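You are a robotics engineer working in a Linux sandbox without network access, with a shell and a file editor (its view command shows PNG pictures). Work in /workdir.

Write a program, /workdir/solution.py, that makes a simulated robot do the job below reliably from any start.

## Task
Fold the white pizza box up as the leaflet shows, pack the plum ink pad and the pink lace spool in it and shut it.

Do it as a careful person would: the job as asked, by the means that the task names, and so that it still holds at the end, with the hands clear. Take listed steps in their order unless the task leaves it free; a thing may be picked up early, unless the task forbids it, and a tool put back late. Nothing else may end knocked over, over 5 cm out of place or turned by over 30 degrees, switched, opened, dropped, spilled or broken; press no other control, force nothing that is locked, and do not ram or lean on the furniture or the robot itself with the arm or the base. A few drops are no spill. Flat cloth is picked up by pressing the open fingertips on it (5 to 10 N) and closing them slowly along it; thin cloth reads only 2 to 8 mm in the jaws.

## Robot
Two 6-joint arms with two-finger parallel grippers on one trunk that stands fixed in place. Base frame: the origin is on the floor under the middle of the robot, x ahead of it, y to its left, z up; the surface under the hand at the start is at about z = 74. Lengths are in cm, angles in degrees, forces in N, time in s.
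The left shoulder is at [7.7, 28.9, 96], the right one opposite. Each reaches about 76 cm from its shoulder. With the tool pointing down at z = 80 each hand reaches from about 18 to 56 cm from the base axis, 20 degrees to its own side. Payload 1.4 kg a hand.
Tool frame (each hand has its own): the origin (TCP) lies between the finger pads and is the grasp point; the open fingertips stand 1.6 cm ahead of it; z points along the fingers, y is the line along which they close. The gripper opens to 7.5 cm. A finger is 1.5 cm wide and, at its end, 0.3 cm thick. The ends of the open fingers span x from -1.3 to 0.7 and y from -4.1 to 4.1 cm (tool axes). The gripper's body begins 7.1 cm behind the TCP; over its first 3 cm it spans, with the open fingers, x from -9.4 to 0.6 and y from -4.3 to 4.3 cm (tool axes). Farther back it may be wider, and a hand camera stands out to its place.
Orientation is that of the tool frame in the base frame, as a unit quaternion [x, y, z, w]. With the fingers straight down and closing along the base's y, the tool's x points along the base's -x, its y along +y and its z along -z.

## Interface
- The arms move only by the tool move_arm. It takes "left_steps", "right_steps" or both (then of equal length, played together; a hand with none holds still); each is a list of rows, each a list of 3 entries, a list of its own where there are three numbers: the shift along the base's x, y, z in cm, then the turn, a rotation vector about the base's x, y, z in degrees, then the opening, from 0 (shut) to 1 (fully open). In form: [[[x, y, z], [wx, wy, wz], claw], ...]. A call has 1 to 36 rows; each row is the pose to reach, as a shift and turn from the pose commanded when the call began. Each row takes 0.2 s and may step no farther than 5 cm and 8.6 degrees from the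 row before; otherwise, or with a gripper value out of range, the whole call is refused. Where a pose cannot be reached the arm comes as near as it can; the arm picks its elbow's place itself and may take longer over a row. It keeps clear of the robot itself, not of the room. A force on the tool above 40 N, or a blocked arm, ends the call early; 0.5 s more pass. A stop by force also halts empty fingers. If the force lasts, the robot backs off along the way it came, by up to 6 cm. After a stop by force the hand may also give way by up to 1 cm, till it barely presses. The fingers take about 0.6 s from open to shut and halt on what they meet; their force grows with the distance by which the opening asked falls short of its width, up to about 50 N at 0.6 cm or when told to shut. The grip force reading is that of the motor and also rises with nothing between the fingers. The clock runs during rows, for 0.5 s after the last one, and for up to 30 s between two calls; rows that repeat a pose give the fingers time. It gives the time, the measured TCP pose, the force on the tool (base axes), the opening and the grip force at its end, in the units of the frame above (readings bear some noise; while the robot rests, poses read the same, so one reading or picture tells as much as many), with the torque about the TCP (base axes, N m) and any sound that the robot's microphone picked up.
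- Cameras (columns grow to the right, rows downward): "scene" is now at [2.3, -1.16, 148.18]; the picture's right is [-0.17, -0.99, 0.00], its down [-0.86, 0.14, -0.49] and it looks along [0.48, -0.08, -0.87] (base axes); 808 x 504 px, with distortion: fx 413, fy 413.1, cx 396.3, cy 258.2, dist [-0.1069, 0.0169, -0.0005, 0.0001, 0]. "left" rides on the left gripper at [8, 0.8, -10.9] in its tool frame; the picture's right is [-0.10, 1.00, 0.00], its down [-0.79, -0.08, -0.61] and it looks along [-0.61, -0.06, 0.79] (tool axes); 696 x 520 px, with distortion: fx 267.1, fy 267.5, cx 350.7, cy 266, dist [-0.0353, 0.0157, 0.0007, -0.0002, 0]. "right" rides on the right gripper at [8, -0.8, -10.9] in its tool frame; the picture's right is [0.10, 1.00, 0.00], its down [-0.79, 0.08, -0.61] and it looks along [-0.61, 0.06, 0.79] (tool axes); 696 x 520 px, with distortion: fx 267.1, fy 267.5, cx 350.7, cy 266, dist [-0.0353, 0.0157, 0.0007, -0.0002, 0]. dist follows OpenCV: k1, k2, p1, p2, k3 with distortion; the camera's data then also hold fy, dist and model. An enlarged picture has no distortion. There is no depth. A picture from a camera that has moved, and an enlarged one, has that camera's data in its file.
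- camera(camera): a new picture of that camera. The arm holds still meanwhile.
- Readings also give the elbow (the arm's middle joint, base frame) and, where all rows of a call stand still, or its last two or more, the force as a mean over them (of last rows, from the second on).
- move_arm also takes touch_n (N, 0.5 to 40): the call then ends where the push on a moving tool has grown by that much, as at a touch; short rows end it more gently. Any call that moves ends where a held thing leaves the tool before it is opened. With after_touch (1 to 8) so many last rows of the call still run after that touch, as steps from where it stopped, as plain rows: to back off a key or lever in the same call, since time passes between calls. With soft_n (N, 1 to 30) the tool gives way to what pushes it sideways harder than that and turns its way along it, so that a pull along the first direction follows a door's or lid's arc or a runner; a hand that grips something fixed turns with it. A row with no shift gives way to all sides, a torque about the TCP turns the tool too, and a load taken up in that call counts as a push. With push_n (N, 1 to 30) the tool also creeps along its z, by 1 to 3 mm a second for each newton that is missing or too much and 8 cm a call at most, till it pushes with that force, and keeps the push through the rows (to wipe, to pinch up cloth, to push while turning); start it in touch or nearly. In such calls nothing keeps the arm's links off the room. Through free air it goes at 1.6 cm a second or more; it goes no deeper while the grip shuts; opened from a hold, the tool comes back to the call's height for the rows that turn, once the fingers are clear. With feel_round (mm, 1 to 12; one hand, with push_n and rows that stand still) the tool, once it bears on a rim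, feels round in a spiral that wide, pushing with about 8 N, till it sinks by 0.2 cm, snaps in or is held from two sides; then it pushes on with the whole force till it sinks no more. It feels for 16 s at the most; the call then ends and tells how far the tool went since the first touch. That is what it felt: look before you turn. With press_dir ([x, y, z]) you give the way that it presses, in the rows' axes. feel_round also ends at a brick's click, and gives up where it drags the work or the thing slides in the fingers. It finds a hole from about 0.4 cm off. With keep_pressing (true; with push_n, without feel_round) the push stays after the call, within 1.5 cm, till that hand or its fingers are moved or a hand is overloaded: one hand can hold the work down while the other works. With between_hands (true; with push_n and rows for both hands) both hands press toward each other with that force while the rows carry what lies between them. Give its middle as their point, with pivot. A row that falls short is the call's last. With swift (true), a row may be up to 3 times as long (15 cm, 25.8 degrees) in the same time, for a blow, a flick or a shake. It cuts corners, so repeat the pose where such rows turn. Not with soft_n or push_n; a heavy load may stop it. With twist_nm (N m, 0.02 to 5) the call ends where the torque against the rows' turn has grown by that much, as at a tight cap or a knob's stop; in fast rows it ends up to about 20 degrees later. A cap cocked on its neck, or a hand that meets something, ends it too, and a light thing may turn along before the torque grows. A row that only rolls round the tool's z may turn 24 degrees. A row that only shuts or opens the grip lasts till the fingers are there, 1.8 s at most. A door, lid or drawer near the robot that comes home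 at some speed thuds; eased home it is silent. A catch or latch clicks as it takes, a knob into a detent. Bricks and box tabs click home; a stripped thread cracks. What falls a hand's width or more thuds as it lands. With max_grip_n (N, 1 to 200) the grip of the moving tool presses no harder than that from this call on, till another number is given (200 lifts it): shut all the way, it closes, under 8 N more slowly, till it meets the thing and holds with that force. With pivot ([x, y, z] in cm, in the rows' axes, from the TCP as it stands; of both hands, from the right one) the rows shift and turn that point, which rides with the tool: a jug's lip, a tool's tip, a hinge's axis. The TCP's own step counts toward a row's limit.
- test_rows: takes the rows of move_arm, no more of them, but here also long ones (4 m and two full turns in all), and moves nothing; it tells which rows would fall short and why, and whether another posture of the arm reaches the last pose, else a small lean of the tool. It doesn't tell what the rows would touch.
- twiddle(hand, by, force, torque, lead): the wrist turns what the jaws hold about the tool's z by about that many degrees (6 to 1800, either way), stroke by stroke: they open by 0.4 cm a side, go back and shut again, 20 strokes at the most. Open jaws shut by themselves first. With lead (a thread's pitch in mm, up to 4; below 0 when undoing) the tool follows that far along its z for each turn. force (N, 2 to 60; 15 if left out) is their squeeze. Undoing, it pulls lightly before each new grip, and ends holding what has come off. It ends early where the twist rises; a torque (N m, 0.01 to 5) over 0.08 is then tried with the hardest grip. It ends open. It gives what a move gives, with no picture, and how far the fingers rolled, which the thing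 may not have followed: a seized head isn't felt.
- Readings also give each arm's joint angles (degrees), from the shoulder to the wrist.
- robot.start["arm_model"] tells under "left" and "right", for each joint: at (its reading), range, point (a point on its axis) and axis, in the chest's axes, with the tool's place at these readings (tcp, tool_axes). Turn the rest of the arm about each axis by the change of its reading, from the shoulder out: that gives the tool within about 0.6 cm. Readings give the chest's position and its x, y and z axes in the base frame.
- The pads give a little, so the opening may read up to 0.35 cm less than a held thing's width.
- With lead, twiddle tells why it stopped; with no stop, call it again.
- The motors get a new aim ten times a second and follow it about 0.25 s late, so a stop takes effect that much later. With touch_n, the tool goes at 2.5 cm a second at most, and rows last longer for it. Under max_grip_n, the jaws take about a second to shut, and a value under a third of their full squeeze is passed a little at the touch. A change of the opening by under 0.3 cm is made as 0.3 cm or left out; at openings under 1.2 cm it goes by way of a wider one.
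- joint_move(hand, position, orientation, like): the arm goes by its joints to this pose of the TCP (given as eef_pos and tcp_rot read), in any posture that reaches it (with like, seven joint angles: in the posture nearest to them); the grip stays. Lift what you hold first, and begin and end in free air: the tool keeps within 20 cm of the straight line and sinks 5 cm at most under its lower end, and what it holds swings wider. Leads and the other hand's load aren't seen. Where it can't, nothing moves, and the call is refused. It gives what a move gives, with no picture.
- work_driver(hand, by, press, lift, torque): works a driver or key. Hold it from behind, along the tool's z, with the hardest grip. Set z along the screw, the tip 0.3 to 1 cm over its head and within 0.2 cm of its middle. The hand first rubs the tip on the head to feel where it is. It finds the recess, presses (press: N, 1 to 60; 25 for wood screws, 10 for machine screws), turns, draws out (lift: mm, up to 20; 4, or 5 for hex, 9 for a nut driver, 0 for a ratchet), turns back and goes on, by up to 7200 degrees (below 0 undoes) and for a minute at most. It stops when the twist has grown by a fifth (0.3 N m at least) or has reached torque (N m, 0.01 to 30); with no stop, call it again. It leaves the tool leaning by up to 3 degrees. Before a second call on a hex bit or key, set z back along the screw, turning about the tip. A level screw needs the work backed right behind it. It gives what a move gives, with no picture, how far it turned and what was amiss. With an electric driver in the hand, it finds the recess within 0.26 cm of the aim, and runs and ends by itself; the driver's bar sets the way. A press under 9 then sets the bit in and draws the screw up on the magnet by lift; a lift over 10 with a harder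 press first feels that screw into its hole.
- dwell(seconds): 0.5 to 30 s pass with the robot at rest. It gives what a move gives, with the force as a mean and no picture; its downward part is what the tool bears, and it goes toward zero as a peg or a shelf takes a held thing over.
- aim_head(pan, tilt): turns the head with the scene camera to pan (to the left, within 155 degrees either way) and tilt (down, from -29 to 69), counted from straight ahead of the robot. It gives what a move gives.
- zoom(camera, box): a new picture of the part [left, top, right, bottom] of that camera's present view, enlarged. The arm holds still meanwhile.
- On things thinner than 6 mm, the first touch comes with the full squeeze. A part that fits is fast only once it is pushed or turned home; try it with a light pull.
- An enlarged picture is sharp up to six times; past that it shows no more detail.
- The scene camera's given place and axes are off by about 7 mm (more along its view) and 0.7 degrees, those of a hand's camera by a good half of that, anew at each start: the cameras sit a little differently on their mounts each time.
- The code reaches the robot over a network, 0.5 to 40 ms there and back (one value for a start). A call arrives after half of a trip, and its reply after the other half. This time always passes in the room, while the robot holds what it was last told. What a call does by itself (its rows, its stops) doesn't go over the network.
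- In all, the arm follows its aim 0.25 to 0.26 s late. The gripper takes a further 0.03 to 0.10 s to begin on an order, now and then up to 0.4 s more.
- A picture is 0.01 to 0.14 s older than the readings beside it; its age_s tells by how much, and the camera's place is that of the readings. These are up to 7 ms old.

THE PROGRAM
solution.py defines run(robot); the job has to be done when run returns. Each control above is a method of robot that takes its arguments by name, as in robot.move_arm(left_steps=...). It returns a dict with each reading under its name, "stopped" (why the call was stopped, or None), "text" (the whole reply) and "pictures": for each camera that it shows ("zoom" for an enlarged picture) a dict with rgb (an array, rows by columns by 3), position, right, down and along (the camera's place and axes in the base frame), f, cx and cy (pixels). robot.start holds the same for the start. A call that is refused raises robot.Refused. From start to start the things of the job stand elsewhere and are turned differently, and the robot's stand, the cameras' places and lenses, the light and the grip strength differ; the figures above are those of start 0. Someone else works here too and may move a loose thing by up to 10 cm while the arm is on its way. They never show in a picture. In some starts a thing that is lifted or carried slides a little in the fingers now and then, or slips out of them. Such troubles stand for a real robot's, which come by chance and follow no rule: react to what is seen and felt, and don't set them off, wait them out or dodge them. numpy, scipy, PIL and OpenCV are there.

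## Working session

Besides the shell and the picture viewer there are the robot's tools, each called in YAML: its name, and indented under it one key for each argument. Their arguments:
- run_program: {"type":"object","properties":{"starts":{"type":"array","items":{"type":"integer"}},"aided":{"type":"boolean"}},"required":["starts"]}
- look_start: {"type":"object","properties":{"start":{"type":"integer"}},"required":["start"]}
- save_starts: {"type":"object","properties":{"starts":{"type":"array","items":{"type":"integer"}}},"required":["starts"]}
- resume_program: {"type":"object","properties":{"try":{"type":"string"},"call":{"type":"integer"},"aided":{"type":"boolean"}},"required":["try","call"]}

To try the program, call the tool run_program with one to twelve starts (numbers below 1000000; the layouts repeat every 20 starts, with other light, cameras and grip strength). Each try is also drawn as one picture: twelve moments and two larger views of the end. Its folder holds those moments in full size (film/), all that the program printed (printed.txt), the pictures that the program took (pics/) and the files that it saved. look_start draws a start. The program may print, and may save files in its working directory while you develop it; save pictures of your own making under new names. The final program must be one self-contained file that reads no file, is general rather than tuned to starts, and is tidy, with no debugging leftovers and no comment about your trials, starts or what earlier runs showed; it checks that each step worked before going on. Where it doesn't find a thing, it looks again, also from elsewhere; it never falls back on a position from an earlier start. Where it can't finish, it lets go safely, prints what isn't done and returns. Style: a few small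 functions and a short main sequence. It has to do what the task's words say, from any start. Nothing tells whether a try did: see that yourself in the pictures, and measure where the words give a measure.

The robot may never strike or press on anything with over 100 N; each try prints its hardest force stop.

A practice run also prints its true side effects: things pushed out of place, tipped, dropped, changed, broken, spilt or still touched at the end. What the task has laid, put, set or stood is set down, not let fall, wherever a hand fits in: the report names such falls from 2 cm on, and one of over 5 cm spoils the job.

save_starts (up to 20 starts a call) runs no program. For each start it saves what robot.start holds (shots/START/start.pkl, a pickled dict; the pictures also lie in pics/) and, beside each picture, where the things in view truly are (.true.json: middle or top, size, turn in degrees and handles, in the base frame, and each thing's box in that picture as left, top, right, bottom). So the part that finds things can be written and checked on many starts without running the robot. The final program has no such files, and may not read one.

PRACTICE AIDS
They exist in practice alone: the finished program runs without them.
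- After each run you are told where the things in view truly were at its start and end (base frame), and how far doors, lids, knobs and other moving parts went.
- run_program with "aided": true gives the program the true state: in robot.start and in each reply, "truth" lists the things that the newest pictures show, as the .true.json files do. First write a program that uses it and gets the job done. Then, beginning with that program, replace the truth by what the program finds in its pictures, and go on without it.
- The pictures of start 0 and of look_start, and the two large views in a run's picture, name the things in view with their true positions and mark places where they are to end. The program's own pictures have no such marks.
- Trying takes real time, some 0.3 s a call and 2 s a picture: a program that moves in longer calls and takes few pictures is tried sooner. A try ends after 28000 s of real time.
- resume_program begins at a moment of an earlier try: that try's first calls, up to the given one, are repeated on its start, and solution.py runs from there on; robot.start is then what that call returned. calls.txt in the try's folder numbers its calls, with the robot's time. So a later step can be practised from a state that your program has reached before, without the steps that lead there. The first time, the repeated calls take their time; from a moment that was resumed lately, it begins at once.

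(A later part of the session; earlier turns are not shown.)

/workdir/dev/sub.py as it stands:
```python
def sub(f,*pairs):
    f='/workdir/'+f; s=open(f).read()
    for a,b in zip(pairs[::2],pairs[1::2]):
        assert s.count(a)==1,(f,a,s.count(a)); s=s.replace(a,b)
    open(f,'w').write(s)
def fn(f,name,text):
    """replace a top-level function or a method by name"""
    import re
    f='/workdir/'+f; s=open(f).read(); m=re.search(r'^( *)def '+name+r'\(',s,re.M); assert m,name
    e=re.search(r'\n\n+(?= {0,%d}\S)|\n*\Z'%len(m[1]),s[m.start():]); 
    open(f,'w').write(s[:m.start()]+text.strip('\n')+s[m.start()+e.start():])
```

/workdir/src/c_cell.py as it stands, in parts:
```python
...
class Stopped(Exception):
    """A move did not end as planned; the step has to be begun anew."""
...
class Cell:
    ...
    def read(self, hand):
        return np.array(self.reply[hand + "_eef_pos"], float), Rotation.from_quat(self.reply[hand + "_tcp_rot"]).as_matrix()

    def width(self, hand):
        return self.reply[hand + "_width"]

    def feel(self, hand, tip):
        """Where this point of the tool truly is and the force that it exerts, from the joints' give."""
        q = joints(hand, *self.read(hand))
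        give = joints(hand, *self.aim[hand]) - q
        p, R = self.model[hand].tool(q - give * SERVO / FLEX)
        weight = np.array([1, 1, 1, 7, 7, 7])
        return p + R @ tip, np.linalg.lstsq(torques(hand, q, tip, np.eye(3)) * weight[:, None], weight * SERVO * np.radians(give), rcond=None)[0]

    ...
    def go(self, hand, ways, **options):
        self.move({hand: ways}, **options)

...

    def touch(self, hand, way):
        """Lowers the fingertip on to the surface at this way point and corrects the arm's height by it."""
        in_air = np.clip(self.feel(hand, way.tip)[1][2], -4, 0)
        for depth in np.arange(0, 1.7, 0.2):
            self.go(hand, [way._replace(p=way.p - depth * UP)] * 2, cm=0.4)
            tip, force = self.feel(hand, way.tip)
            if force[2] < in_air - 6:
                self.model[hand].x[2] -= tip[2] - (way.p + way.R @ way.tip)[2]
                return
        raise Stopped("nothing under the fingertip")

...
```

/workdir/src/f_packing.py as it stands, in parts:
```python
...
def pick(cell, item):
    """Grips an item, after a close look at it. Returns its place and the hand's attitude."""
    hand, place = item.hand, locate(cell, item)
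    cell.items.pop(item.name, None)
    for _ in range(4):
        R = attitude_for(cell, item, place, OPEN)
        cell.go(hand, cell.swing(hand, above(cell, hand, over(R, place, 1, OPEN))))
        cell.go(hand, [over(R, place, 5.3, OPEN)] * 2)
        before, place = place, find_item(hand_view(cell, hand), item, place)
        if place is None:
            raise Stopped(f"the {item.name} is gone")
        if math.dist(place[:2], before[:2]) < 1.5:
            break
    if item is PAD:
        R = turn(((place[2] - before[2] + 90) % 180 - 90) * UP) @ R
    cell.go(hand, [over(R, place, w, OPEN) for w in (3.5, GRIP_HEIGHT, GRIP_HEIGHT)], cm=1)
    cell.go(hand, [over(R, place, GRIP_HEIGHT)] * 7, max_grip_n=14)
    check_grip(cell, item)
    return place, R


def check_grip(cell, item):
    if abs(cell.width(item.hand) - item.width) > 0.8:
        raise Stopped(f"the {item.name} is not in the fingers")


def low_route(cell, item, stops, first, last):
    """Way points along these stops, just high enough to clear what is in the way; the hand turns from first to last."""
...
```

```bash
cd /workdir; cat src/e_folding.py
```

```text
# ---------------------------------------------------------------- the tray

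def hold_down(cell, hand, u, v, lean, force, tilt=0, azimuth=90):
    """Pins the blank to the table with the shut fingers."""
    R, depth = attitude(azimuth * SIGN[hand], lean, tilt), 0.1
    cell.go(hand, cell.swing(hand, cell.way((u, v, 9), R)))
    cell.make_sure()
    cell.go(hand, [cell.way((u, v, w), R) for w in (1.2, 0.6, CARD - depth, CARD - depth)])
    for _ in range(4):
        cell.hold = Hold(hand, cell.way((u, v, CARD - depth), R, force=force))
        cell.go(hand, [cell.hold.way], cm=0.4)
        lack = cell.feel(hand, TIP)[1][2] - force[2]
        if abs(lack) < 2.5:
            break
        depth += np.clip(lack / 30, -0.25, 0.25)


def let_go(cell):
    hand, way = cell.hold
    lifted = [way._replace(p=way.p + w * UP, force=np.zeros(3)) for w in (0.1, 1, 9)]
    cell.go(hand, lifted[:2], cm=0.5)
    cell.hold = None
    cell.go(hand, lifted[2:])
    cell.park(hand)


def stop_holding(cell):
    cell.park(OTHER[cell.hold.hand])
    let_go(cell)


def lift_edge(cell, hand, hinge, outward, edge, azimuth, lean, pushes, top):
    """Presses a finger's pad against a cut edge, which lies so far out from a crease and so high, and swings it up."""
    R, finger = facing(azimuth, lean, 5, outward)
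    length, flat = math.hypot(*edge), edge[1] < 1

    def at(angle, out=0.1, up=0.0, push=0.0, down=0.0):
        c, n = cs(angle + math.degrees(math.atan2(edge[1], edge[0])))
        along, across = c * outward + n * UP, c * UP - n * outward
        bending = np.interp(angle, (0, 13, 40), (0, 29, 41)) / length if push else 0
        point = hinge + (length + out) * along + (up - edge[1] + 0.5 * (not flat)) * UP
        return cell.way(point, R, 6, finger, bending * across - push * along - flat * down * UP)

    cell.go(hand, cell.swing(hand, at(0, 0.9, 8)) + [at(0, 0.9, 1)])
    if flat:
        cell.touch(hand, at(0, 0.9))
    cell.go(hand, [at(0, 0.9, 0.5), at(0, 0.8, 0.2), at(0, 0.7, down=4)], cm=0.6)
    cell.go(hand, [at(0, push=newton, down=4) for newton in np.linspace(1, pushes[0], 7)], cm=1)
    cell.go(hand, [at(top * share, push=np.interp(share, (0, 1), pushes)) for share in np.linspace(0, 1, 19) ** 1.3], cm=2)
    cell.wait(3)
    holder, pin = cell.hold
    cell.move({hand: [at(top, 0, push=pushes[1] / 2), at(top, 0), at(top - 15, 0.5), at(top - 25, 2.5, 1), at(top - 25, 2.5, 7)],
               holder: [pin._replace(force=share * pin.force) for share in (0.9, 0.7, 0.4)]}, cm=2)


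def side_hand(s):
    return "left" if s > 0 else "right"


def crease_side(cell, s, attempt):
    """Pins a side and swings the rest of the blank up by its opposite edge, which leaves the side raised a little."""
    hand, (c, n) = side_hand(-s), cs(max(cell.angles[SIDE[-s]], 0))
    hold_down(cell, side_hand(s), 9.7 * s, -4, 36, (-3 * s, 0, -14), tilt=10)
    lift_edge(cell, hand, (8.65 * s, -4, 0), -s * X, (17.3 + 4.8 * c, 4.8 * n), 90 * SIGN[hand], 38, (9.5 + attempt, 8.5 + attempt), 44 + 2 * s)
    stop_holding(cell)
    cell.look(SIDE[-s], **{SIDE[s]: 16})


def beside(cell, s, out, w, opening, push=0.0, tilt=0.0):
    """The inner fingertip of a side's hand, so far out from that side's foot and so high."""
    hand = side_hand(s)
    R, finger = facing(90 * SIGN[hand], 38, tilt, s * X)
    return cell.way((s * (8.9 + out), 0.3 * SIGN[hand], w), R, opening, -finger, (-s * push, 0, 0))


def under_edge(cell, s, angle, out=0.0, up=0.0, push=0.0):
    """The fingertip below a side's edge, as far below as the table lets it at the start."""
    c, n = cs(angle)
    below = min(4.8 * cs(cell.angles[SIDE[s]])[1] - 0.15, 1.6)
    return beside(cell, s, 4.8 * c + 0.14 * n + 0.3 * below + out, 4.8 * n - below + up, np.interp(angle, (30, 80), (0, 3)), push)


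def bend_side(cell, s, attempt):
    """Bends a creased side till a fingertip fits well under it."""
    hand, start, at = side_hand(s), cell.angles[SIDE[s]], partial(under_edge, cell, s)
    hold_down(cell, OTHER[hand], -1.6 * s, 0, 38, (5 * s, 0, -19), tilt=10)
    cell.go(hand, cell.swing(hand, at(start, 0.9, 7)) + [at(start, 0.9, 2.5)])
    cell.go(hand, [at(start, 0.9), at(start, push=3), *(at(angle, push=9.5 + attempt) for angle in np.linspace(start + 4, 62, 8))], cm=1)
    cell.wait(4)
    cell.go(hand, [at(52, push=3), at(38), at(28, 1), at(28, 1, 7)], cm=1)
    stop_holding(cell)
    cell.look(**{SIDE[s]: 50 if s > 0 else 30})


def raise_side(cell, s, attempt):
    """Pushes a side over, well beyond upright, so that it springs back to upright."""
    hand, start, top, at = side_hand(s), cell.angles[SIDE[s]], 153.5 + 2 * attempt, partial(under_edge, cell, s)

    def on_face(angle):
        c, n = np.array(cs(angle - 2)) * (np.interp(angle, (115, 145), (3.2, 3.9)) - 0.15 * attempt)
        return beside(cell, s, c, 0.14 + n, 3, tilt=np.interp(angle, (92, 135), (0, 14)))

    hold_down(cell, OTHER[hand], -4 * s, 0, 38, (2.5 * s, 0, -19), tilt=10)
    cell.go(hand, cell.swing(hand, beside(cell, s, 5.6, 9, 0)) + [beside(cell, s, 5.6, 2.5, 0)])
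    cell.go(hand, [beside(cell, s, 5.5, 0.6, 0), at(start, 0.7), *(at(angle, push=min(1 + (angle - start) / 6, 5)) for angle in np.linspace(start, 90, 9))], cm=1)
    for _ in range(22):    # the arm is too soft to follow the arc blindly
        tip, force = cell.feel(hand, on_face(90).tip)
        u, _, w = (tip - cell.box[0]) @ cell.box[1]
        angle = math.degrees(math.atan2(w - 0.14, s * u - 8.9)) + 2
        if angle > top - 1.5 or np.linalg.norm(force) > 21:
            break
        force = cell.box[1] @ (force @ cell.box[1][:, 0], 0, min(force[2], 0))
        cell.go(hand, [on_face(min(angle + np.interp(angle, (125, 140), (12, 5)), top))._replace(force=force)], cm=0.6)
    cell.wait(8)
    cell.go(hand, [on_face(angle) for angle in np.linspace(top - 12, 90, 5)] + [at(84, 0.8, 0.7), at(84, 0.8, 6)], cm=1.5)
    stop_holding(cell)
    cell.look(**{SIDE[s]: 92, ear_name(s, "left"): -30, ear_name(s, "right"): -30})
    if cell.angles[SIDE[s]] < 66:    # the finger has passed over it, so it may lie lower than it looks
        cell.angles[SIDE[s]] = 14


def ear_name(s, hand):
    return f"{SIDE[s]} {'front' if hand == 'left' else 'back'} ear"


def fold_ear(cell, s, hand, attempt):
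    """Grips an ear from above and twists it in."""
    t, wall, now = SIGN[hand], cell.angles[SIDE[s]], cell.angles[ear_name(s, hand)]
    start, top = max(now, 0 if s > 0 else 22), 153 + attempt
    reach, aside = cs(now - start)    # an ear that stands out backward is drawn in by the closing fingers

    def at(angle, opening=0.0, up=0.0, loose=0.0):
        along, across = (np.array([-s * n, t * c, 0]) for c, n in (cs(angle), cs(angle + 90)))
        azimuth = math.degrees(math.atan2(along[1], along[0]))
        R, out = (attitude(azimuth, 20), 5.1 - 0.5 * loose) if s > 0 else (attitude(azimuth + 180), 3.6 - loose * max(4.6 - 5 * reach, 1.3))
        side = cell.box[0] + cell.box[1] @ (8.65 * s, 7.58 * t, 0), cell.box[1] @ turn(-s * (1.5 + loose * (wall - 91.5)) * Y)
        return way_in(side, (2.4 + up) * UP + out * along + loose * 3 * aside * across, R, opening)

    hold_down(cell, OTHER[hand], 0, -16.5 * t, 30, (0, 0, -8))
    cell.go(hand, cell.swing(hand, at(start, 7, 6, 1)) + [at(start, 7, 0, 1)])
    cell.go(hand, [at(start, 2 + 5 * share, 0, share) for share in (0.9, 0.75, 0.6, 0.4, 0.2, 0, 0)], max_grip_n=200)
    cell.go(hand, [at(start)] * 2, max_grip_n=20)
    cell.go(hand, [at(angle) for angle in np.linspace(start, top, 19)], deg=8)
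    cell.wait(6)
    cell.go(hand, [at(angle) for angle in np.linspace(top, 93, 8)] + [at(93, 2.5)] * 4 + [at(93, 2.5, 6)], deg=8)
    stop_holding(cell)
    cell.look(SIDE[s], **{ear_name(s, hand): 91})


def before_front(cell, v, w, opening, tilt, side, force=(0, 0), u=-1, lean=17):
    """The left hand across the front wall, with its outer (1) or inner (-1) fingertip at v, w."""
    R, outer = facing(180, lean, tilt, Y)
    return cell.way((u, v, w), R, opening, side * outer, (0, *force))


def outside_front(front, r):
    """The point (v, w) on the front wall's outside that lies r from its foot."""
    c, n = cs(front)
    return 7.9 + r * c + CARD / 2 * n, CARD / 2 + r * n - CARD / 2 * c


def lift_front(cell, attempt):
    hold_down(cell, "right", 0, -4.5, 38, (0, 4, -16))
    lift_edge(cell, "left", (0, 13.2, 0), Y, (4.75, 0), 180, 25, (14.5 + attempt, 9 + attempt), 46 + 2 * attempt)
    stop_holding(cell)
    cell.look(inner=20)


def raise_front(cell, attempt):
    """Slides a finger under the lifted edge and on under the front wall, and stands that up."""
    def at(v, w, tilt=62, force=(0, 0)):
        return before_front(cell, v, w, 6, tilt, 1, force, lean=12)

    def rising(front, share=1.0):
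        r, moment = np.interp(front, (8, 35), (6.0, 4.1)), np.interp(front, (0, 13, 40, 90), (0, 25, 35, 40))
        force = share * moment / r * np.array(cs(front + 90 + np.interp(front, (25, 45), (25, 5))))
        return at(*outside_front(front, r), np.interp(front, (25, 80), (62, 45)), force)

    hold_down(cell, "right", -0.5, -1, 36, (0, 5, -17), -24, 140)
    cell.go("left", cell.swing("left", at(20, 8)) + [at(20, 1.7)])
    cell.go("left", [at(20, 0.1, force=(0, -1 - attempt)), at(17, 0.1, force=(-1, -1 - attempt)), at(14.1, 0.1, force=(-2, 0))], cm=1)
    cell.go("left", [rising(front) for front in np.linspace(5, 92, 18)], cm=1)
    cell.wait(7)
    cell.go("left", [rising(80, 0.4), rising(60, 0), rising(40, 0), at(17, 6, 55), at(21, 11, 45)], cm=1.2)
    stop_holding(cell)
    cell.look("inner", front=48)


def roll_front(cell, attempt):
    """One finger backs the front wall, the other sweeps the inner wall over and down, and the palm presses its tabs home."""
    def at(v, w, opening, tilt, force=(0, 0), u=-4.5, part=HEEL):
        R, outer = facing(180, np.interp(tilt, (10, 50), (-25, -5)), tilt, Y)
        return cell.way((u, v, w), R, opening, outer, (0, *force), part)

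    def press(inward, *stops):
        cell.go("left", [at(8.04, w, opening, 0, (-inward, -down), 6.3, PALM) for w, opening, down in stops for _ in range(4)], cm=0.6)

    sweep = ((3.3, 4.7, 62, (-10, -4)), (3.3, 4.5, 45, (-8, -7)), (3.3, 4.1, 30, (-7, -8)), (3.3, 3.7, 15, (-7, -8)),
             (3.2, 3.4, 0, (-7, -8)), (2.7, 3.3, 0, (-7, -8)), (2.2, 3.0, 0, (-7, -8)))
    hold_down(cell, "right", -1.5, -3.5, 36, (0, 4, -15), -24, 140)
    cell.go("left", cell.swing("left", at(22, 8, 4, 56)) + [at(20, 2.2, 4, 62)], max_grip_n=200)
    cell.go("left", [at(15.5, 2.2, 4, 62, (-1, 0)), at(12, 2.9, 4.4, 62, (-4, 0)), at(9.5, 3.3, 4.7, 62, (-6, -1))], cm=0.8)
    for _ in range(4):    # till its creases have softened, the wall shoves the ears in and jams on them
        cell.go("left", [at(8.04, *stop) for stop in sweep for _ in range(2)], cm=0.8, deg=5)
        if cell.miss("left", at(8.04, *sweep[-1])) < 1.4:
            break
        cell.wait(3)
        cell.go("left", [at(8.6, *stop[:3], (-2, 0)) for stop in sweep[-2::-1]], cm=1.2)
    else:
        raise Stopped("the inner wall does not go over")
    press(6, (5.3, 3, 12), (5.15, 2.6, 19), (5.3, 2.6, 5))
    press(1, (5.3, 2.6, 4))
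    let_go(cell)
    for narrowest, hardest in ((0.85, 23), (0.85, 27), (0.7, 30), (0.95, 32), (0.8, 32)):
        press(1, (5.4, 2.2, 1), (5.5, 1.6, 0), (5.5, narrowest, 0), (5.5, narrowest, 0))
        press(1, (5.3, narrowest, 9), (5.15, narrowest, 16), (5.05, narrowest, hardest), (5.05, narrowest, hardest), (5.1, 1.8, hardest))
        if cell.clicks:
            press(1, (5.05, 1.8, 27), (5.05, 1.8, 27), (5.3, 1.8, 6))
            break
    cell.go("left", [at(8.4, *stop) for stop in ((2.1, 2, 0), (2.2, 3.5, 3), (2.4, 5, 6), (2.8, 6, 10), (4.5, 6, 20), (7, 6, 25), (12, 6, 25))], cm=1.5)
    cell.park("left")
    cell.angles.update(top=85, inner=95, far=90, near=90)
    cell.look(front=90)


def drag(cell, place):
    """Slides the blank over the table under two fingertips, which trail behind the wrists."""
    start = place_of(cell.box)
    x, _, yaw = (start + place) / 2
    spots = {hand: (np.clip(39 - x + v * cs(yaw)[1], -6, 6), v) for hand, v in (("left", 5.5), ("right", -15.5))}

    def spot(hand, place):
        return np.array([*place[:2], 0]) + turn(place[2] * UP) @ (*spots[hand], 0)

    def at(hand, share, w, pull=0.0, push=0.0):
        shift = spot(hand, place) - spot(hand, start)
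        ahead = shift / max(np.linalg.norm(shift), 1.0)
        R = turn(13 * np.cross(UP, ahead)) @ attitude(115 * SIGN[hand], 16)
        return way_in(WORLD, spot(hand, start + share * (place - start)) + w * UP, R, force=pull * ahead - push * UP)

    shortest, longest = sorted(np.linalg.norm(spot(hand, place) - spot(hand, start)) for hand in HANDS)
    if shortest < 0.4 * longest:    # it does not turn about a fingertip that stands still, so this is only the first half of a detour
        place = (start + place) / 2 + [0, 4 if start[1] < 5 else -4, 0]
    cell.move({hand: cell.swing(hand, at(hand, 0, 9)) for hand in HANDS})
    cell.make_sure()
    cell.move({hand: [at(hand, 0, 1)] for hand in HANDS})
    for hand in HANDS:
        cell.touch(hand, at(hand, 0, CARD))
    cell.move({hand: [at(hand, share, CARD, 6.5, 9) for share in (*np.linspace(0, 1, 11), 1)] + [at(hand, 1, CARD, 0, 4)]
               for hand in HANDS}, cm=1.2)
    cell.move({hand: [at(hand, 1, w) for w in (1, 9)] for hand in HANDS})
    cell.park(*HANDS)
    cell.box = box_at(*place)
    cell.look()


# ---------------------------------------------------------------- the lid

def on_wall(cell, opening=0.0, up=0.0, box=None):
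    """The left hand astride the front wall or, till that is locked, astride the far side."""
    if not cell.clicks:
        R = turn((90 - cell.angles["far"]) * Y)
        return way_in(box or cell.box, 8.65 * X + (2.6 + up) * R[:, 2], R @ attitude(90, 10), opening)
    depth = 1.3 if len(cell.items) == 2 else 2.4    # clear of what is packed
    return way_in(box or cell.box, (-1, 7.56, depth + up), attitude(180, 10), opening)


def pinch_wall(cell):
    if not cell.pinch:
        cell.go("left", cell.swing("left", on_wall(cell, 4, 8)))
        cell.make_sure()
        cell.go("left", [on_wall(cell, 4)] + [on_wall(cell)] * 5, max_grip_n=200)
        if cell.clicks and not 0.4 < cell.width("left") < 1.5:
            raise Stopped("the front wall is not in the fingers")
    cell.pinch = on_wall(cell)
    cell.go("left", [cell.pinch])


def release_wall(cell):
    if cell.pinch:
        loose, cell.pinch = cell.pinch._replace(opening=3), None
        cell.go("left", [loose] * 3 + [loose._replace(p=loose.p + 8 * UP)])
        cell.park("left")
        cell.look()


def carry(cell, place):
    """Takes the box to a place by one of its walls, or drags it there if none stands yet."""
    if cell.angles["far"] < 75:
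        return drag(cell, place)
    pinch_wall(cell)
    cell.go("left", [on_wall(cell, box=box_at(*stop)) for stop in np.linspace(place_of(cell.box), place, 6)[1:]], cm=1.5, deg=4)
    cell.box = box_at(*place)
    cell.pinch = on_wall(cell)
    if not cell.clicks or cell.look("back", "lid") > 1.5:
        release_wall(cell)


def behind(cell, v, w, tilt, opening=0.0, force=(0, 0), side=1):
    """The right hand lying flat behind the box, with its lower fingertip at v, w."""
    R, lower = facing(180, 12, tilt, -Y)
    return cell.way((0, v, w), R, opening, side * lower, (0, *force))


def outside_lid(back, lid, r, out):
    """The point (v, w) that lies r along the lid and out beyond its middle layer, and the lid's normal."""
    (cb, nb), (c, n) = cs(back), cs(back + lid)
    return np.array([-7.9 - 4.8 * cb - r * c - out * n, 0.14 + 4.8 * nb + r * n - out * c]), np.array([n, c])


def raise_back(cell, attempt):
    """Tips the tray forward to get the right hand under the lid, and pushes the back wall upright."""
    def tipped(angle):
        R, edge = turn(-angle * X), np.array([0, 8.04, 0])
        return on_wall(cell, box=(cell.box[0] + cell.box[1] @ (edge - R @ edge), cell.box[1] @ R))

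    def on_lid(back, lid, r, tilt=72, out=0.0, push=0.0, slide=0.0):
        point, normal = outside_lid(back, lid, r, 0.3 + out)
        return behind(cell, *point, tilt, force=push * normal + slide * normal[::-1] * [-1, 1])

    end = 16 if cell.angles["flap"] < 20 else 12.5
    pinch_wall(cell)
    cell.go("left", [tipped(angle) for angle in (5, 10, 15)], deg=3)
    cell.go("right", cell.swing("right", behind(cell, -38, 14, 65)) + [behind(cell, -36, 6.5, 72), behind(cell, -27.5, 6.5, 72)])
    cell.move({"left": [tipped(angle) for angle in (12, 8, 4, 0)], "right": [on_lid(12, 12, end), on_lid(15, 15, end)]}, cm=1.5, deg=3)
    cell.go("right", [on_lid(25, 20, end, push=1.5), on_lid(35, 25, end, push=1.5)], cm=2)
    cell.go("right", [on_lid(back, 25, r, push=30 / (r + 4.5), slide=-1) for back, r in ((45, 10), (50, 7), (55, 4))], cm=2)
    cell.go("right", [on_lid(back, 25, 3.5, 65, push=4.5) for back in (64, 73, 82, 91)], cm=1)
    cell.wait(7)
    cell.go("right", [on_lid(back, 20, 3.5, 70) for back in (80, 65, 50)]
            + [on_lid(45, 20, 3.5, 70, 3), behind(cell, -32, 9, 65), cell.way((0, -34, 20), attitude(200, 20))], cm=2)
    cell.park("right")
    cell.look(back=43, lid=3)


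def astride(cell, panel, angles, point, heading, flip, opening):
    """Fingers on both faces of a panel; the point and the fingers' heading are those on the flat blank."""
    R, t = folded({**cell.angles, **angles})[panel]
    along = np.array([*cs(heading), 0])
    return cell.way(R @ (*point, 0) + t, R @ np.column_stack([np.cross(flip * UP, along), flip * UP, along]), opening)


def fold_wing(cell, s, attempt):
    """Grips a wing from the lid's end and twists it in."""
    wing, back, lid = SIDE[s] + " wing", cell.angles["back"], cell.angles["lid"]
    start, r, heading = max(15, cell.angles[wing]), 2.9, 90 + 16 * s
    top = 156 if start < 60 else 160
    rest = 0.66 * (top - 14)

    def at(angle, opening=0.0, out=0.0, loose=0.0, share=1.0):
        now = {"lid": lid + share * (60 - back - lid), wing: angle}
        way = astride(cell, wing, now, (s * (8.2 + r), -24.2) - out * np.array(cs(heading)), heading, s, opening)
        slack = r * (cs(angle)[1] - cs(cell.angles[wing])[1])
        return way._replace(p=way.p - loose * slack * cell.box[1] @ folded(cell.angles)["lid"][0][:, 2])

    pinch_wall(cell)
    cell.go("right", cell.swing("right", at(start, 7, 7, 1, 0)) + [at(start, 7, 0, 1, 0)])
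    cell.go("right", [at(start, 7 * share, 0, share, 0) for share in (1, 0.75, 0.5, 0.25, 0, 0, 0)], max_grip_n=200)
    cell.go("right", [at(start + share * (top - start), share=share) for share in np.linspace(0, 1, 20)], deg=8)
    cell.wait(11)
    cell.go("right", [at(angle) for angle in np.linspace(top, rest, 9)] + [at(rest, 2.5)] * 4 + [at(rest, 2.5, 5.5)], deg=8)
    cell.park("right")
    cell.look("back", "lid", **{wing: 90})


def fold_flap(cell, attempt):
    """Bends the flap just so far that it stays springy: it holds the lid shut by pressing on the front wall."""
    start, top = np.array([cell.angles[name] for name in ("back", "lid", "flap")]), 105 + 5 * attempt
    bent, rest = np.array([40, 0, top]), np.array([start[0], 5, 0.66 * (top - 14)])

    def at(angles, opening=0.0, out=0.0):
        return astride(cell, "flap", dict(zip(("back", "lid", "flap"), angles)), (1, -29.1 - out), 58, 1, opening)

    pinch_wall(cell)
    cell.go("right", cell.swing("right", at(start, 6, 4.5)) + [at(start, 6)] + [at(start)] * 5, max_grip_n=200)
    cell.go("right", [at(angles) for angles in np.linspace(start, bent, 19)], cm=2)
    cell.wait(7)
    cell.go("right", [at(angles) for angles in np.linspace(bent, rest, 9)] + [at(rest, 4)] * 4 + [at(rest, 4, 9)], cm=2)
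    cell.park("right")
    cell.look("back", "lid", flap=60)


def shut(cell, attempt):
    """The right hand swings back wall and lid over; the left backs the tray, then tucks the flap in."""
    def backing(push=0.0, v=8.04, w=4.3, opening=1.0):
        return before_front(cell, v, w, opening, 65, 1, (-push, 0), 0, 12)

    def swinging(lid, push, down, back=90, out=0.0):
        """The upper fingertip on the lid and, where it can reach it, the lower one on the back wall."""
        (cb, nb), (c, n) = cs(back), cs(lid)
        tilt = math.degrees(math.acos(-(0.14 - 0.14 * c + 1.14 * n) / OPEN)) - lid + 90 - back
        lower = np.array([-7.9 - 3.66 * cb - 0.14 * nb, 0.14 + 3.66 * nb - 0.14 * cb])
        hinge, normal = outside_lid(back, lid, 0, 0.3)
        behind_wall = (lower + OPEN * np.array(cs(72)) - hinge) @ normal / normal[0] if tilt > 72 else 0
        return behind(cell, lower[0] - behind_wall - out, lower[1], min(tilt, 72), OPEN, (push, -down))

    def tucking(lid, flap, out=0.0, push=0.0):
        R, t = folded({"back": 90, "lid": lid, "flap": flap})["flap"]
        _, v, w = R @ (0, -29.8, -0.2) + t
        return backing(push, v + out, w, 0)

    release_wall(cell)
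    back, lid, flap = min(cell.angles["back"], 80), np.clip(cell.angles["lid"], 2, 55), min(cell.angles["flap"], 65)
    cell.go("left", cell.swing("left", before_front(cell, 12, 9, 1, 40, 1, u=0, lean=12)))
    cell.make_sure()
    cell.go("right", cell.swing("right", behind(cell, -34, 12, 60, OPEN)))
    cell.move({"left": [backing(v=10, w=3.5), backing(v=8.2)],
               "right": [behind(cell, -32, 5, 72, OPEN), behind(cell, -25, 2.8, 72, OPEN), swinging(lid, 0, 0, back, 1)]}, cm=2)
    shares = np.linspace(0, 1, 7)
    cell.move({"left": [backing(2.5 * share) for share in shares],
               "right": [swinging(max(lid, 13 * share), 2.5 * share, 1.2 * share, back + share * (90 - back)) for share in shares]})
    cell.go("right", [swinging(angle, 3, 2.5) for angle in np.linspace(max(lid, 18), 56, 9)], cm=0.5, deg=4)
    if np.linalg.norm(cell.feel("right", TIP)[1]) > 15:
        cell.go("right", [swinging(35, 0, 0), swinging(20, 0, 0), swinging(20, 0, 0, 50, 1), behind(cell, -32, 6, 72, OPEN)], cm=1.5)
        cell.angles.update({side + " wing": 80 for side in SIDE.values()})
        raise Stopped("a wing has caught on its side wall")
    cell.go("right", [swinging(angle, 3, 2.5) for angle in (60, 65)], cm=0.5, deg=4)
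    cell.move({"left": [backing(2), backing(), backing(v=9, opening=0), backing(v=11, w=6, opening=0), tucking(65, flap, 3.5), tucking(65, flap, 1)],
               "right": [swinging(65, 2, 3), swinging(65, 0, 3)]}, cm=1.2)
    cell.move({"left": [tucking(65, flap + (107 - flap) * share, push=5 * share) for share in shares],
               "right": [swinging(65, 5 * share, 2) for share in shares]})
    lids = (68, 71, 74, 76, 78, 79, 79)
    cell.move({"left": [tucking(angle, 107, push=5) for angle in lids], "right": [swinging(angle + (angle - 65) / 7, 5, 5) for angle in lids]})
    cell.move({"left": [backing(2, 6.9, 5.6, 0), backing(0, 7.6, 5.8, 0), backing(0, 10, 6.5, 0), before_front(cell, 14, 12, 1, 40, 1)],
               "right": [swinging(81, 1, 5), swinging(81, -1, 6), swinging(81, 0, 6)]}, cm=1.5)
    cell.go("right", [swinging(angle, 1, down) for angle, down in ((83, 7), (86, 8), (89, 10), (92, 12), (92, 14))], cm=0.5, deg=4)
    cell.wait(8)
    cell.go("right", [behind(cell, -8.2, 3.8, 8, OPEN, (0, -8)), behind(cell, -8.5, 4.2, 8, OPEN), behind(cell, -9.3, 5, 8, OPEN),
                      behind(cell, -22, 16, 30, OPEN)], cm=1)
    cell.park(*HANDS)
    cell.wait(5)
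    cell.look(back=88, lid=94, flap=85)
```

```bash
cd /workdir; cat dev/debug.py; timeout 500 python3 dev/room.py . '' 21,26 2>&1 | tail -40
```

```text
# ================================================================ DEV LAYER
import pickle, base64, zlib, time, signal
np.set_printoptions(precision=2, suppress=True, linewidth=200)
NAMES = {"left side": "far", "right side": "near", "left front ear": "far front ear", "right front ear": "near front ear", "left back ear": "far back ear", "right back ear": "near back ear", "front wall": "front", "wall top": "top", "inner wall": "inner", "back wall": "back", "lid": "lid", "lid flap": "flap", "left lid wing": "far wing", "right lid wing": "near wing"}
SHORT = lambda n: n if " " not in n else "".join(w[0] for w in n.split())
class DBG: calls = 0; log = []; marks = {}; told = {}; verbose = 0; lines = []; looks = []
def say(*a, level=0):
    s = re.sub(r"\[ +", "[", re.sub(" +", " ", " ".join(map(str, a))))
    DBG.lines.append(s)
    if level <= DBG.verbose: print(s)
def truth(cell):
    t = cell.reply.get("truth") or []
    return {x["name"].replace("white pizza box ", ""): x for x in (t["things"] if isinstance(t, dict) else t)}
def true_place(cell):
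    b = truth(cell).get("white pizza box")
    return None if not b or "centre" not in b else np.array([*b["centre"][:2], (b["yaw"] + 360) % 360 - 180, b["tilt"]])
def true_angles(cell):
    T = truth(cell); return {v: T[k]["now"] for k, v in NAMES.items() if k in T and "now" in T[k]}
_call = Cell.call
def call(self, control, **k):
    r = _call(self, control, **k); DBG.calls += 1
    A = true_angles(self); ch = {n: a for n, a in A.items() if abs(a - DBG.told.get(n, 0)) >= 1.5}; DBG.told.update(ch)
    import traceback
    where = "<".join(f.name for f in traceback.extract_stack()[::-1] if f.name not in ("call", "play", "move", "go", "<module>", "<lambda>", "run", "achieve", "try_step", "look_", "do_job", "experiment", "persist", "prepare", "touch_", "bear_") and "solution" in f.filename)[:26]
    DBG.log.append((DBG.calls, control, where, dict(self.aim), {a: b for a, b in r.items() if a not in ("pictures", "arm_model")}))
    heard = [l for l in r["text"].split("\n") if "heard" in l]
    if control == "move_arm":
        s = f"#{DBG.calls} {where}"
        for h in HANDS:
            if h + "_steps" in k and self.read(h)[0][2] < 90: s += f" {h[0].upper()}{self.box[1].T @ (self.model[h].tool(joints(h, *self.read(h)))[0] - self.box[0])}|{np.linalg.norm(r[h + '_wrist_force']):.0f} w{self.width(h):.1f}"
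        say(s, true_place(self), *(f"{SHORT(n)}={a:.0f}" for n, a in ch.items()), *heard, level=2)
    if r["stopped"] or "out of reach" in r["text"]: say(f"#{DBG.calls} {where} STOP", (r["stopped"] or "")[:110], [l[:150] for l in r["text"].split("\n") if "out of reach" in l], level=1 if "left the tool" in (r["stopped"] or "") else 0)
    return r
Cell.call = call
_fit = fit_box
_play = Cell.play
def play(self, rows, options):
    left = _play(self, rows, options)
    if DBG.lines and re.match(r"#\d+ (raise_side|lift_edge|hold_down)", DBG.lines[-1]):
        h = next(iter(rows[0])); DBG.lines[-1] += re.sub(" +", " ", f" F{np.round(self.box[1].T @ self.feel(h, TIP)[1], 1)}")
    return left
Cell.play = play
def fit_box(*a):
    out = _fit(*a); DBG.fit = out[2]; DBG.looks.append((DBG.calls, a[0].p, a[0].R, a[3:], out)); return out
_look = Cell.look
def look_(self, *free, **expected):
    try: return _look(self, *free, **expected)
    finally:
        A, tp = true_angles(self), true_place(self)
        say(f"#{DBG.calls} look", np.round(place_of(self.box), 1), "" if tp is None else np.round(place_of(self.box) - tp[:3], 1), f"fit {DBG.fit:.2f}", *(f"{SHORT(n)}={self.angles[n]:.0f}" + (f"/{A[n]:.0f}" if n in A else "") for n in (*free, *expected)), level=1)
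Cell.look = look_
_touch = Cell.touch
def touch_(self, hand, way):
    z = self.model[hand].x[2]; _touch(self, hand, way); say(f"touch {hand} {self.model[hand].x[2] - z:.2f}", level=1)
Cell.touch = touch_
def mark(cell, tag):
    d = {k: v for k, v in cell.__dict__.items() if k not in ("robot", "reply", "model", "eye", "items")}
    d.update(x={h: (m.x, 0) for h, m in cell.model.items()}, eye={**cell.eye.__dict__, "image": None}, items={n: p for n, (_, p) in cell.items.items()}, calls=DBG.calls, pinch=bool(cell.pinch), hold=None)
    DBG.marks[tag] = zlib.compress(pickle.dumps(d)); say("MARK", tag, DBG.calls, level=1)
def restore(cell, blob):
    d = pickle.loads(zlib.decompress(blob))
    for h, (x, droop) in d.pop("x").items(): cell.model[h].x = x
    cell.eye = Camera.__new__(Camera); cell.eye.__dict__.update(d.pop("eye"), image=np.zeros((504, 808, 3), np.float32))
    cell.items = {n: (PAD if n == PAD.name else SPOOL, p) for n, p in d.pop("items").items()}
    DBG.calls = d.pop("calls"); cell.__dict__.update(d)
    cell.pinch = on_wall(cell) if d.get("pinch") or d.get("pinching") else None
    return cell
def flush():
    pickle.dump(DBG.marks, open("marks.pkl", "wb")); pickle.dump((DBG.log, DBG.looks), open("log.pkl", "wb")); open("trace.txt", "w").write("\n".join(DBG.lines))
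_Stopped_init = Stopped.__init__
def _stopped(self, *a): _Stopped_init(self, *a); say("Stopped:", str(a[0])[:60])
Stopped.__init__ = _stopped
_try_step = try_step
class Enough(Exception): pass
DBG.until = None
def try_step(cell, step, *a):
    n = DBG.calls
    why = _try_step(cell, step, *a)
    A = true_angles(cell)
    say(f"== {step.what} #{n}-{DBG.calls} at", np.round(place_of(cell.box)), *(f"{SHORT(k)}={cell.angles[k]:.0f}" + (f"/{A[k]:.0f}" if k in A else "") for k in dict.fromkeys("+".join(step.limits).split("+"))), "" if is_done(cell, step) else "NOT DONE")
    mark(cell, step.what if is_done(cell, step) else f"failed {DBG.calls}")
    if DBG.until and DBG.until in step.what and is_done(cell, step): raise Enough()
    return why
_persist = persist
def persist(cell, what, attempt):
    n = DBG.calls; _persist(cell, what, attempt); say(f"== {what} #{n}-{DBG.calls}", level=0 if "pack" in what or DBG.calls - n > 40 else 1); mark(cell, what)
    if DBG.until and DBG.until in what: raise Enough()
def run(robot):
    import resource; resource.setrlimit(resource.RLIMIT_CPU, (1500, 1500))
    DBG.calls = 0; DBG.log = []; DBG.marks = {}; DBG.told = {}; DBG.lines = []; DBG.looks = []
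    cell = Cell(robot); t = time.time()
    if STATE: restore(cell, base64.b64decode(STATE))
    try: experiment(cell)
    except (Unfinished, Stopped, Enough) as why: say("ENDED:", why)
    finally: say(f"calls {DBG.calls} real {time.time() - t:.0f}s"); flush()
Traceback (most recent call last):
  File "/workdir/dev/room.py", line 26, in <module>
    if len(sys.argv)>1 and sys.argv[0].endswith('room.py'): show(*sys.argv[1:])
                                                            ~~~~^^^^^^^^^^^^^^^
  File "/workdir/dev/room.py", line 13, in show
    S=states()
  File "<string>", line 15, in states
  File "/tmp/all.py", line 752, in __init__
    act(self)
    ~~~^^^^^^
  File "/tmp/all.py", line 1232, in raise_back
    pinch_wall(cell)
    ~~~~~~~~~~^^^^^^
  File "/tmp/all.py", line 1184, in pinch_wall
    raise Stopped("the front wall is not in the fingers")
x.Stopped: the front wall is not in the fingers
```

```bash
cd /workdir; cat > /tmp/e1.py <<'EOF'
exec(open('/workdir/dev/sub.py').read())
sub('src/c_cell.py','''    def feel(self, hand, tip):
        """Where this point''','''    def check_grip(self, hand, what, width, tolerance=0.8):
        if abs(self.width(hand) - width) > tolerance:
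            raise Stopped(f"the {what} is not in the fingers")

    def feel(self, hand, tip):
        """Where this point''',
'''    def touch(self, hand, way):
        self.go(hand, [way])
''','''    def check_grip(self, *expected):
        pass

    def touch(self, hand, way):
        self.go(hand, [way])
''')
sub('src/e_folding.py','''        if cell.clicks and not 0.4 < cell.width("left") < 1.5:
            raise Stopped("the front wall is not in the fingers")
''','''        if cell.clicks:
            cell.check_grip("left", "front wall", 0.95, 0.55)
''')
s=open('src/f_packing.py').read()
s=s.replace('''def check_grip(cell, item):
    if abs(cell.width(item.hand) - item.width) > 0.8:
        raise Stopped(f"the {item.name} is not in the fingers")


''','').replace('check_grip(cell, item)','cell.check_grip(hand, item.name, item.width)')
open('src/f_packing.py','w').write(s)
EOF
python3 /tmp/e1.py; grep -n "check_grip" src/*.py; cat dev/room.py; timeout 500 python3 dev/room.py . '' 21,26 2>&1 | tail -60; grep -h "pinch_wall" runs/09*/trace.txt | grep -o " w[0-9.]*" | sort | uniq -c
```

```text
src/c_cell.py:59:    def check_grip(self, hand, what, width, tolerance=0.8):
src/c_cell.py:228:    def check_grip(self, *expected):
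src/e_folding.py:276:            cell.check_grip("left", "front wall", 0.95, 0.55)
src/f_packing.py:107:    cell.check_grip(hand, item.name, item.width)
src/f_packing.py:131:    cell.check_grip(hand, item.name, item.width)
src/f_packing.py:133:    cell.check_grip(hand, item.name, item.width)
"""room.py pick [room] [models]: best places and margins of the steps in the hard rooms"""
__name__='x'
exec(open('/workdir/dev/load.py').read())
TAG='move the pink lace spool out of the way'
def models(which='21,22,23,24,26,28'):
    runs={'21':('088_start21',TAG),'22':('058_start22','ready'),'23':('084_start23',TAG),'24':('083_start24',TAG),'26':('088_start26',TAG),'28':('058_start28','ready')}
    return {k:cell_of(*runs[k]).model for k in which.split(',')}
def rooms():
    c=cell_of('088_start26',TAG); c.items={}; yield 'far table',c,(51.3,12.8,11)
    c=cell_of('088_start21',TAG); c.items={}; yield 'near leaflet',c,(33,0,22)
    c=cell_of('084_start23',TAG); c.items={}; yield 'layout 3',c,(33,-2,7)
def show(pick='.',only='',which='21,26'):
    S=states()
    for name,cell,start in rooms():
        if only not in name: continue
        out={}
        for key,model in models(which).items():
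            cell.model=model; p=np.array(start,float)
            for st,ang in S:
                if not re.search(pick,st.what): continue
                cell.angles=dict(ang); cell.clicks=2*(ang['front']>85); cell.box=box_at(*p)
                r=Rehearsal(cell,partial(st.act,attempt=0)); q=r.best_place(); m=r.margins(q)
                out.setdefault(st.what,[]).append(((' '.join(f'{v:.0f}' for v in q) if abs(q-p).max()>.01 else '=')+' '+' '.join(f'{k[:2]}{v:.1f}' for k,v in m.items() if v<1.2)).ljust(27)); p=q
        print(name,which)
        for k,v in out.items(): print('  ',k[:22].ljust(23),'|'.join(v))
if len(sys.argv)>1 and sys.argv[0].endswith('room.py'): show(*sys.argv[1:])
far table 21,26
   crease the near side    44 9 9                     |44 12 8                    
   crease the far side     =                          |=                          
   bend the far side       =                          |40 9 -9                    
   stand the far side up   =                          |=                          
   stand the near side up  =                          |=                          
   fold the far front ear  =                          |=                          
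   fold the near front ea  =                          |=                          
   fold the far back ear   41 7 1                     |40 5 -4                    
   fold the near back ear  =                          |=                          
   lift the front          =                          |=                          
   raise the front wall    =                          |=                          
   lock the inner wall     =                          |=                          
   raise the back wall     =                          |=                          
   fold the near wing in   47 12 -5                   |46 10 -7                   
   fold the far wing in    41 10 -14                  |40 10 -17                  
   fold the flap in        40 7 -2                    |41 7 -7                    
   shut the lid            =                          |=                          
near leaflet 21,26
   crease the near side    35 -1 17                   |= ar1.1                    
   crease the far side     38 -3 10                   |36 1 10                    
   bend the far side       35 -1 7                    |32 3 -5                    
   stand the far side up   =                          |=                          
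   stand the near side up  39 6 3                     |38 7 -1                    
   fold the far front ear  38 6 5                     |37 7 3                     
   fold the near front ea  =                          |=                          
   fold the far back ear   =                          |=                          
   fold the near back ear  =                          |=                          
   lift the front          =                          |=                          
   raise the front wall    =                          |=                          
   lock the inner wall     =                          |=                          
   raise the back wall     39 6 -0                    |= jo1.1                    
   fold the near wing in   39 18 4 tr0.9              |40 19 3                    
   fold the far wing in    37 12 -10                  |37 14 -13                  
   fold the flap in        38 9 -2                    |39 10 -2                   
   shut the lid            =                          |=                          
layout 3 21,26
   crease the near side    39 5 1                     |37 5 -10                   
   crease the far side     =                          |39 5 6                     
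   bend the far side       =                          |39 6 -8                    
   stand the far side up   =                          |=                          
   stand the near side up  =                          |=                          
   fold the far front ear  =                          |=                          
   fold the near front ea  =                          |=                          
   fold the far back ear   =                          |=                          
   fold the near back ear  =                          |40 6 0                     
   lift the front          =                          |=                          
   raise the front wall    =                          |=                          
   lock the inner wall     =                          |=                          
   raise the back wall     =                          |=                          
   fold the near wing in   47 12 -5                   |46 11 -7                   
   fold the far wing in    40 10 -14                  |40 10 -17                  
   fold the flap in        40 7 -2                    |41 7 -6                    
   shut the lid            =                          |=                          
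      8  w0.0
     34  w0.2
     35  w0.8
    123  w0.9
     14  w3.9
     44  w4.0
     10  w4.2
```

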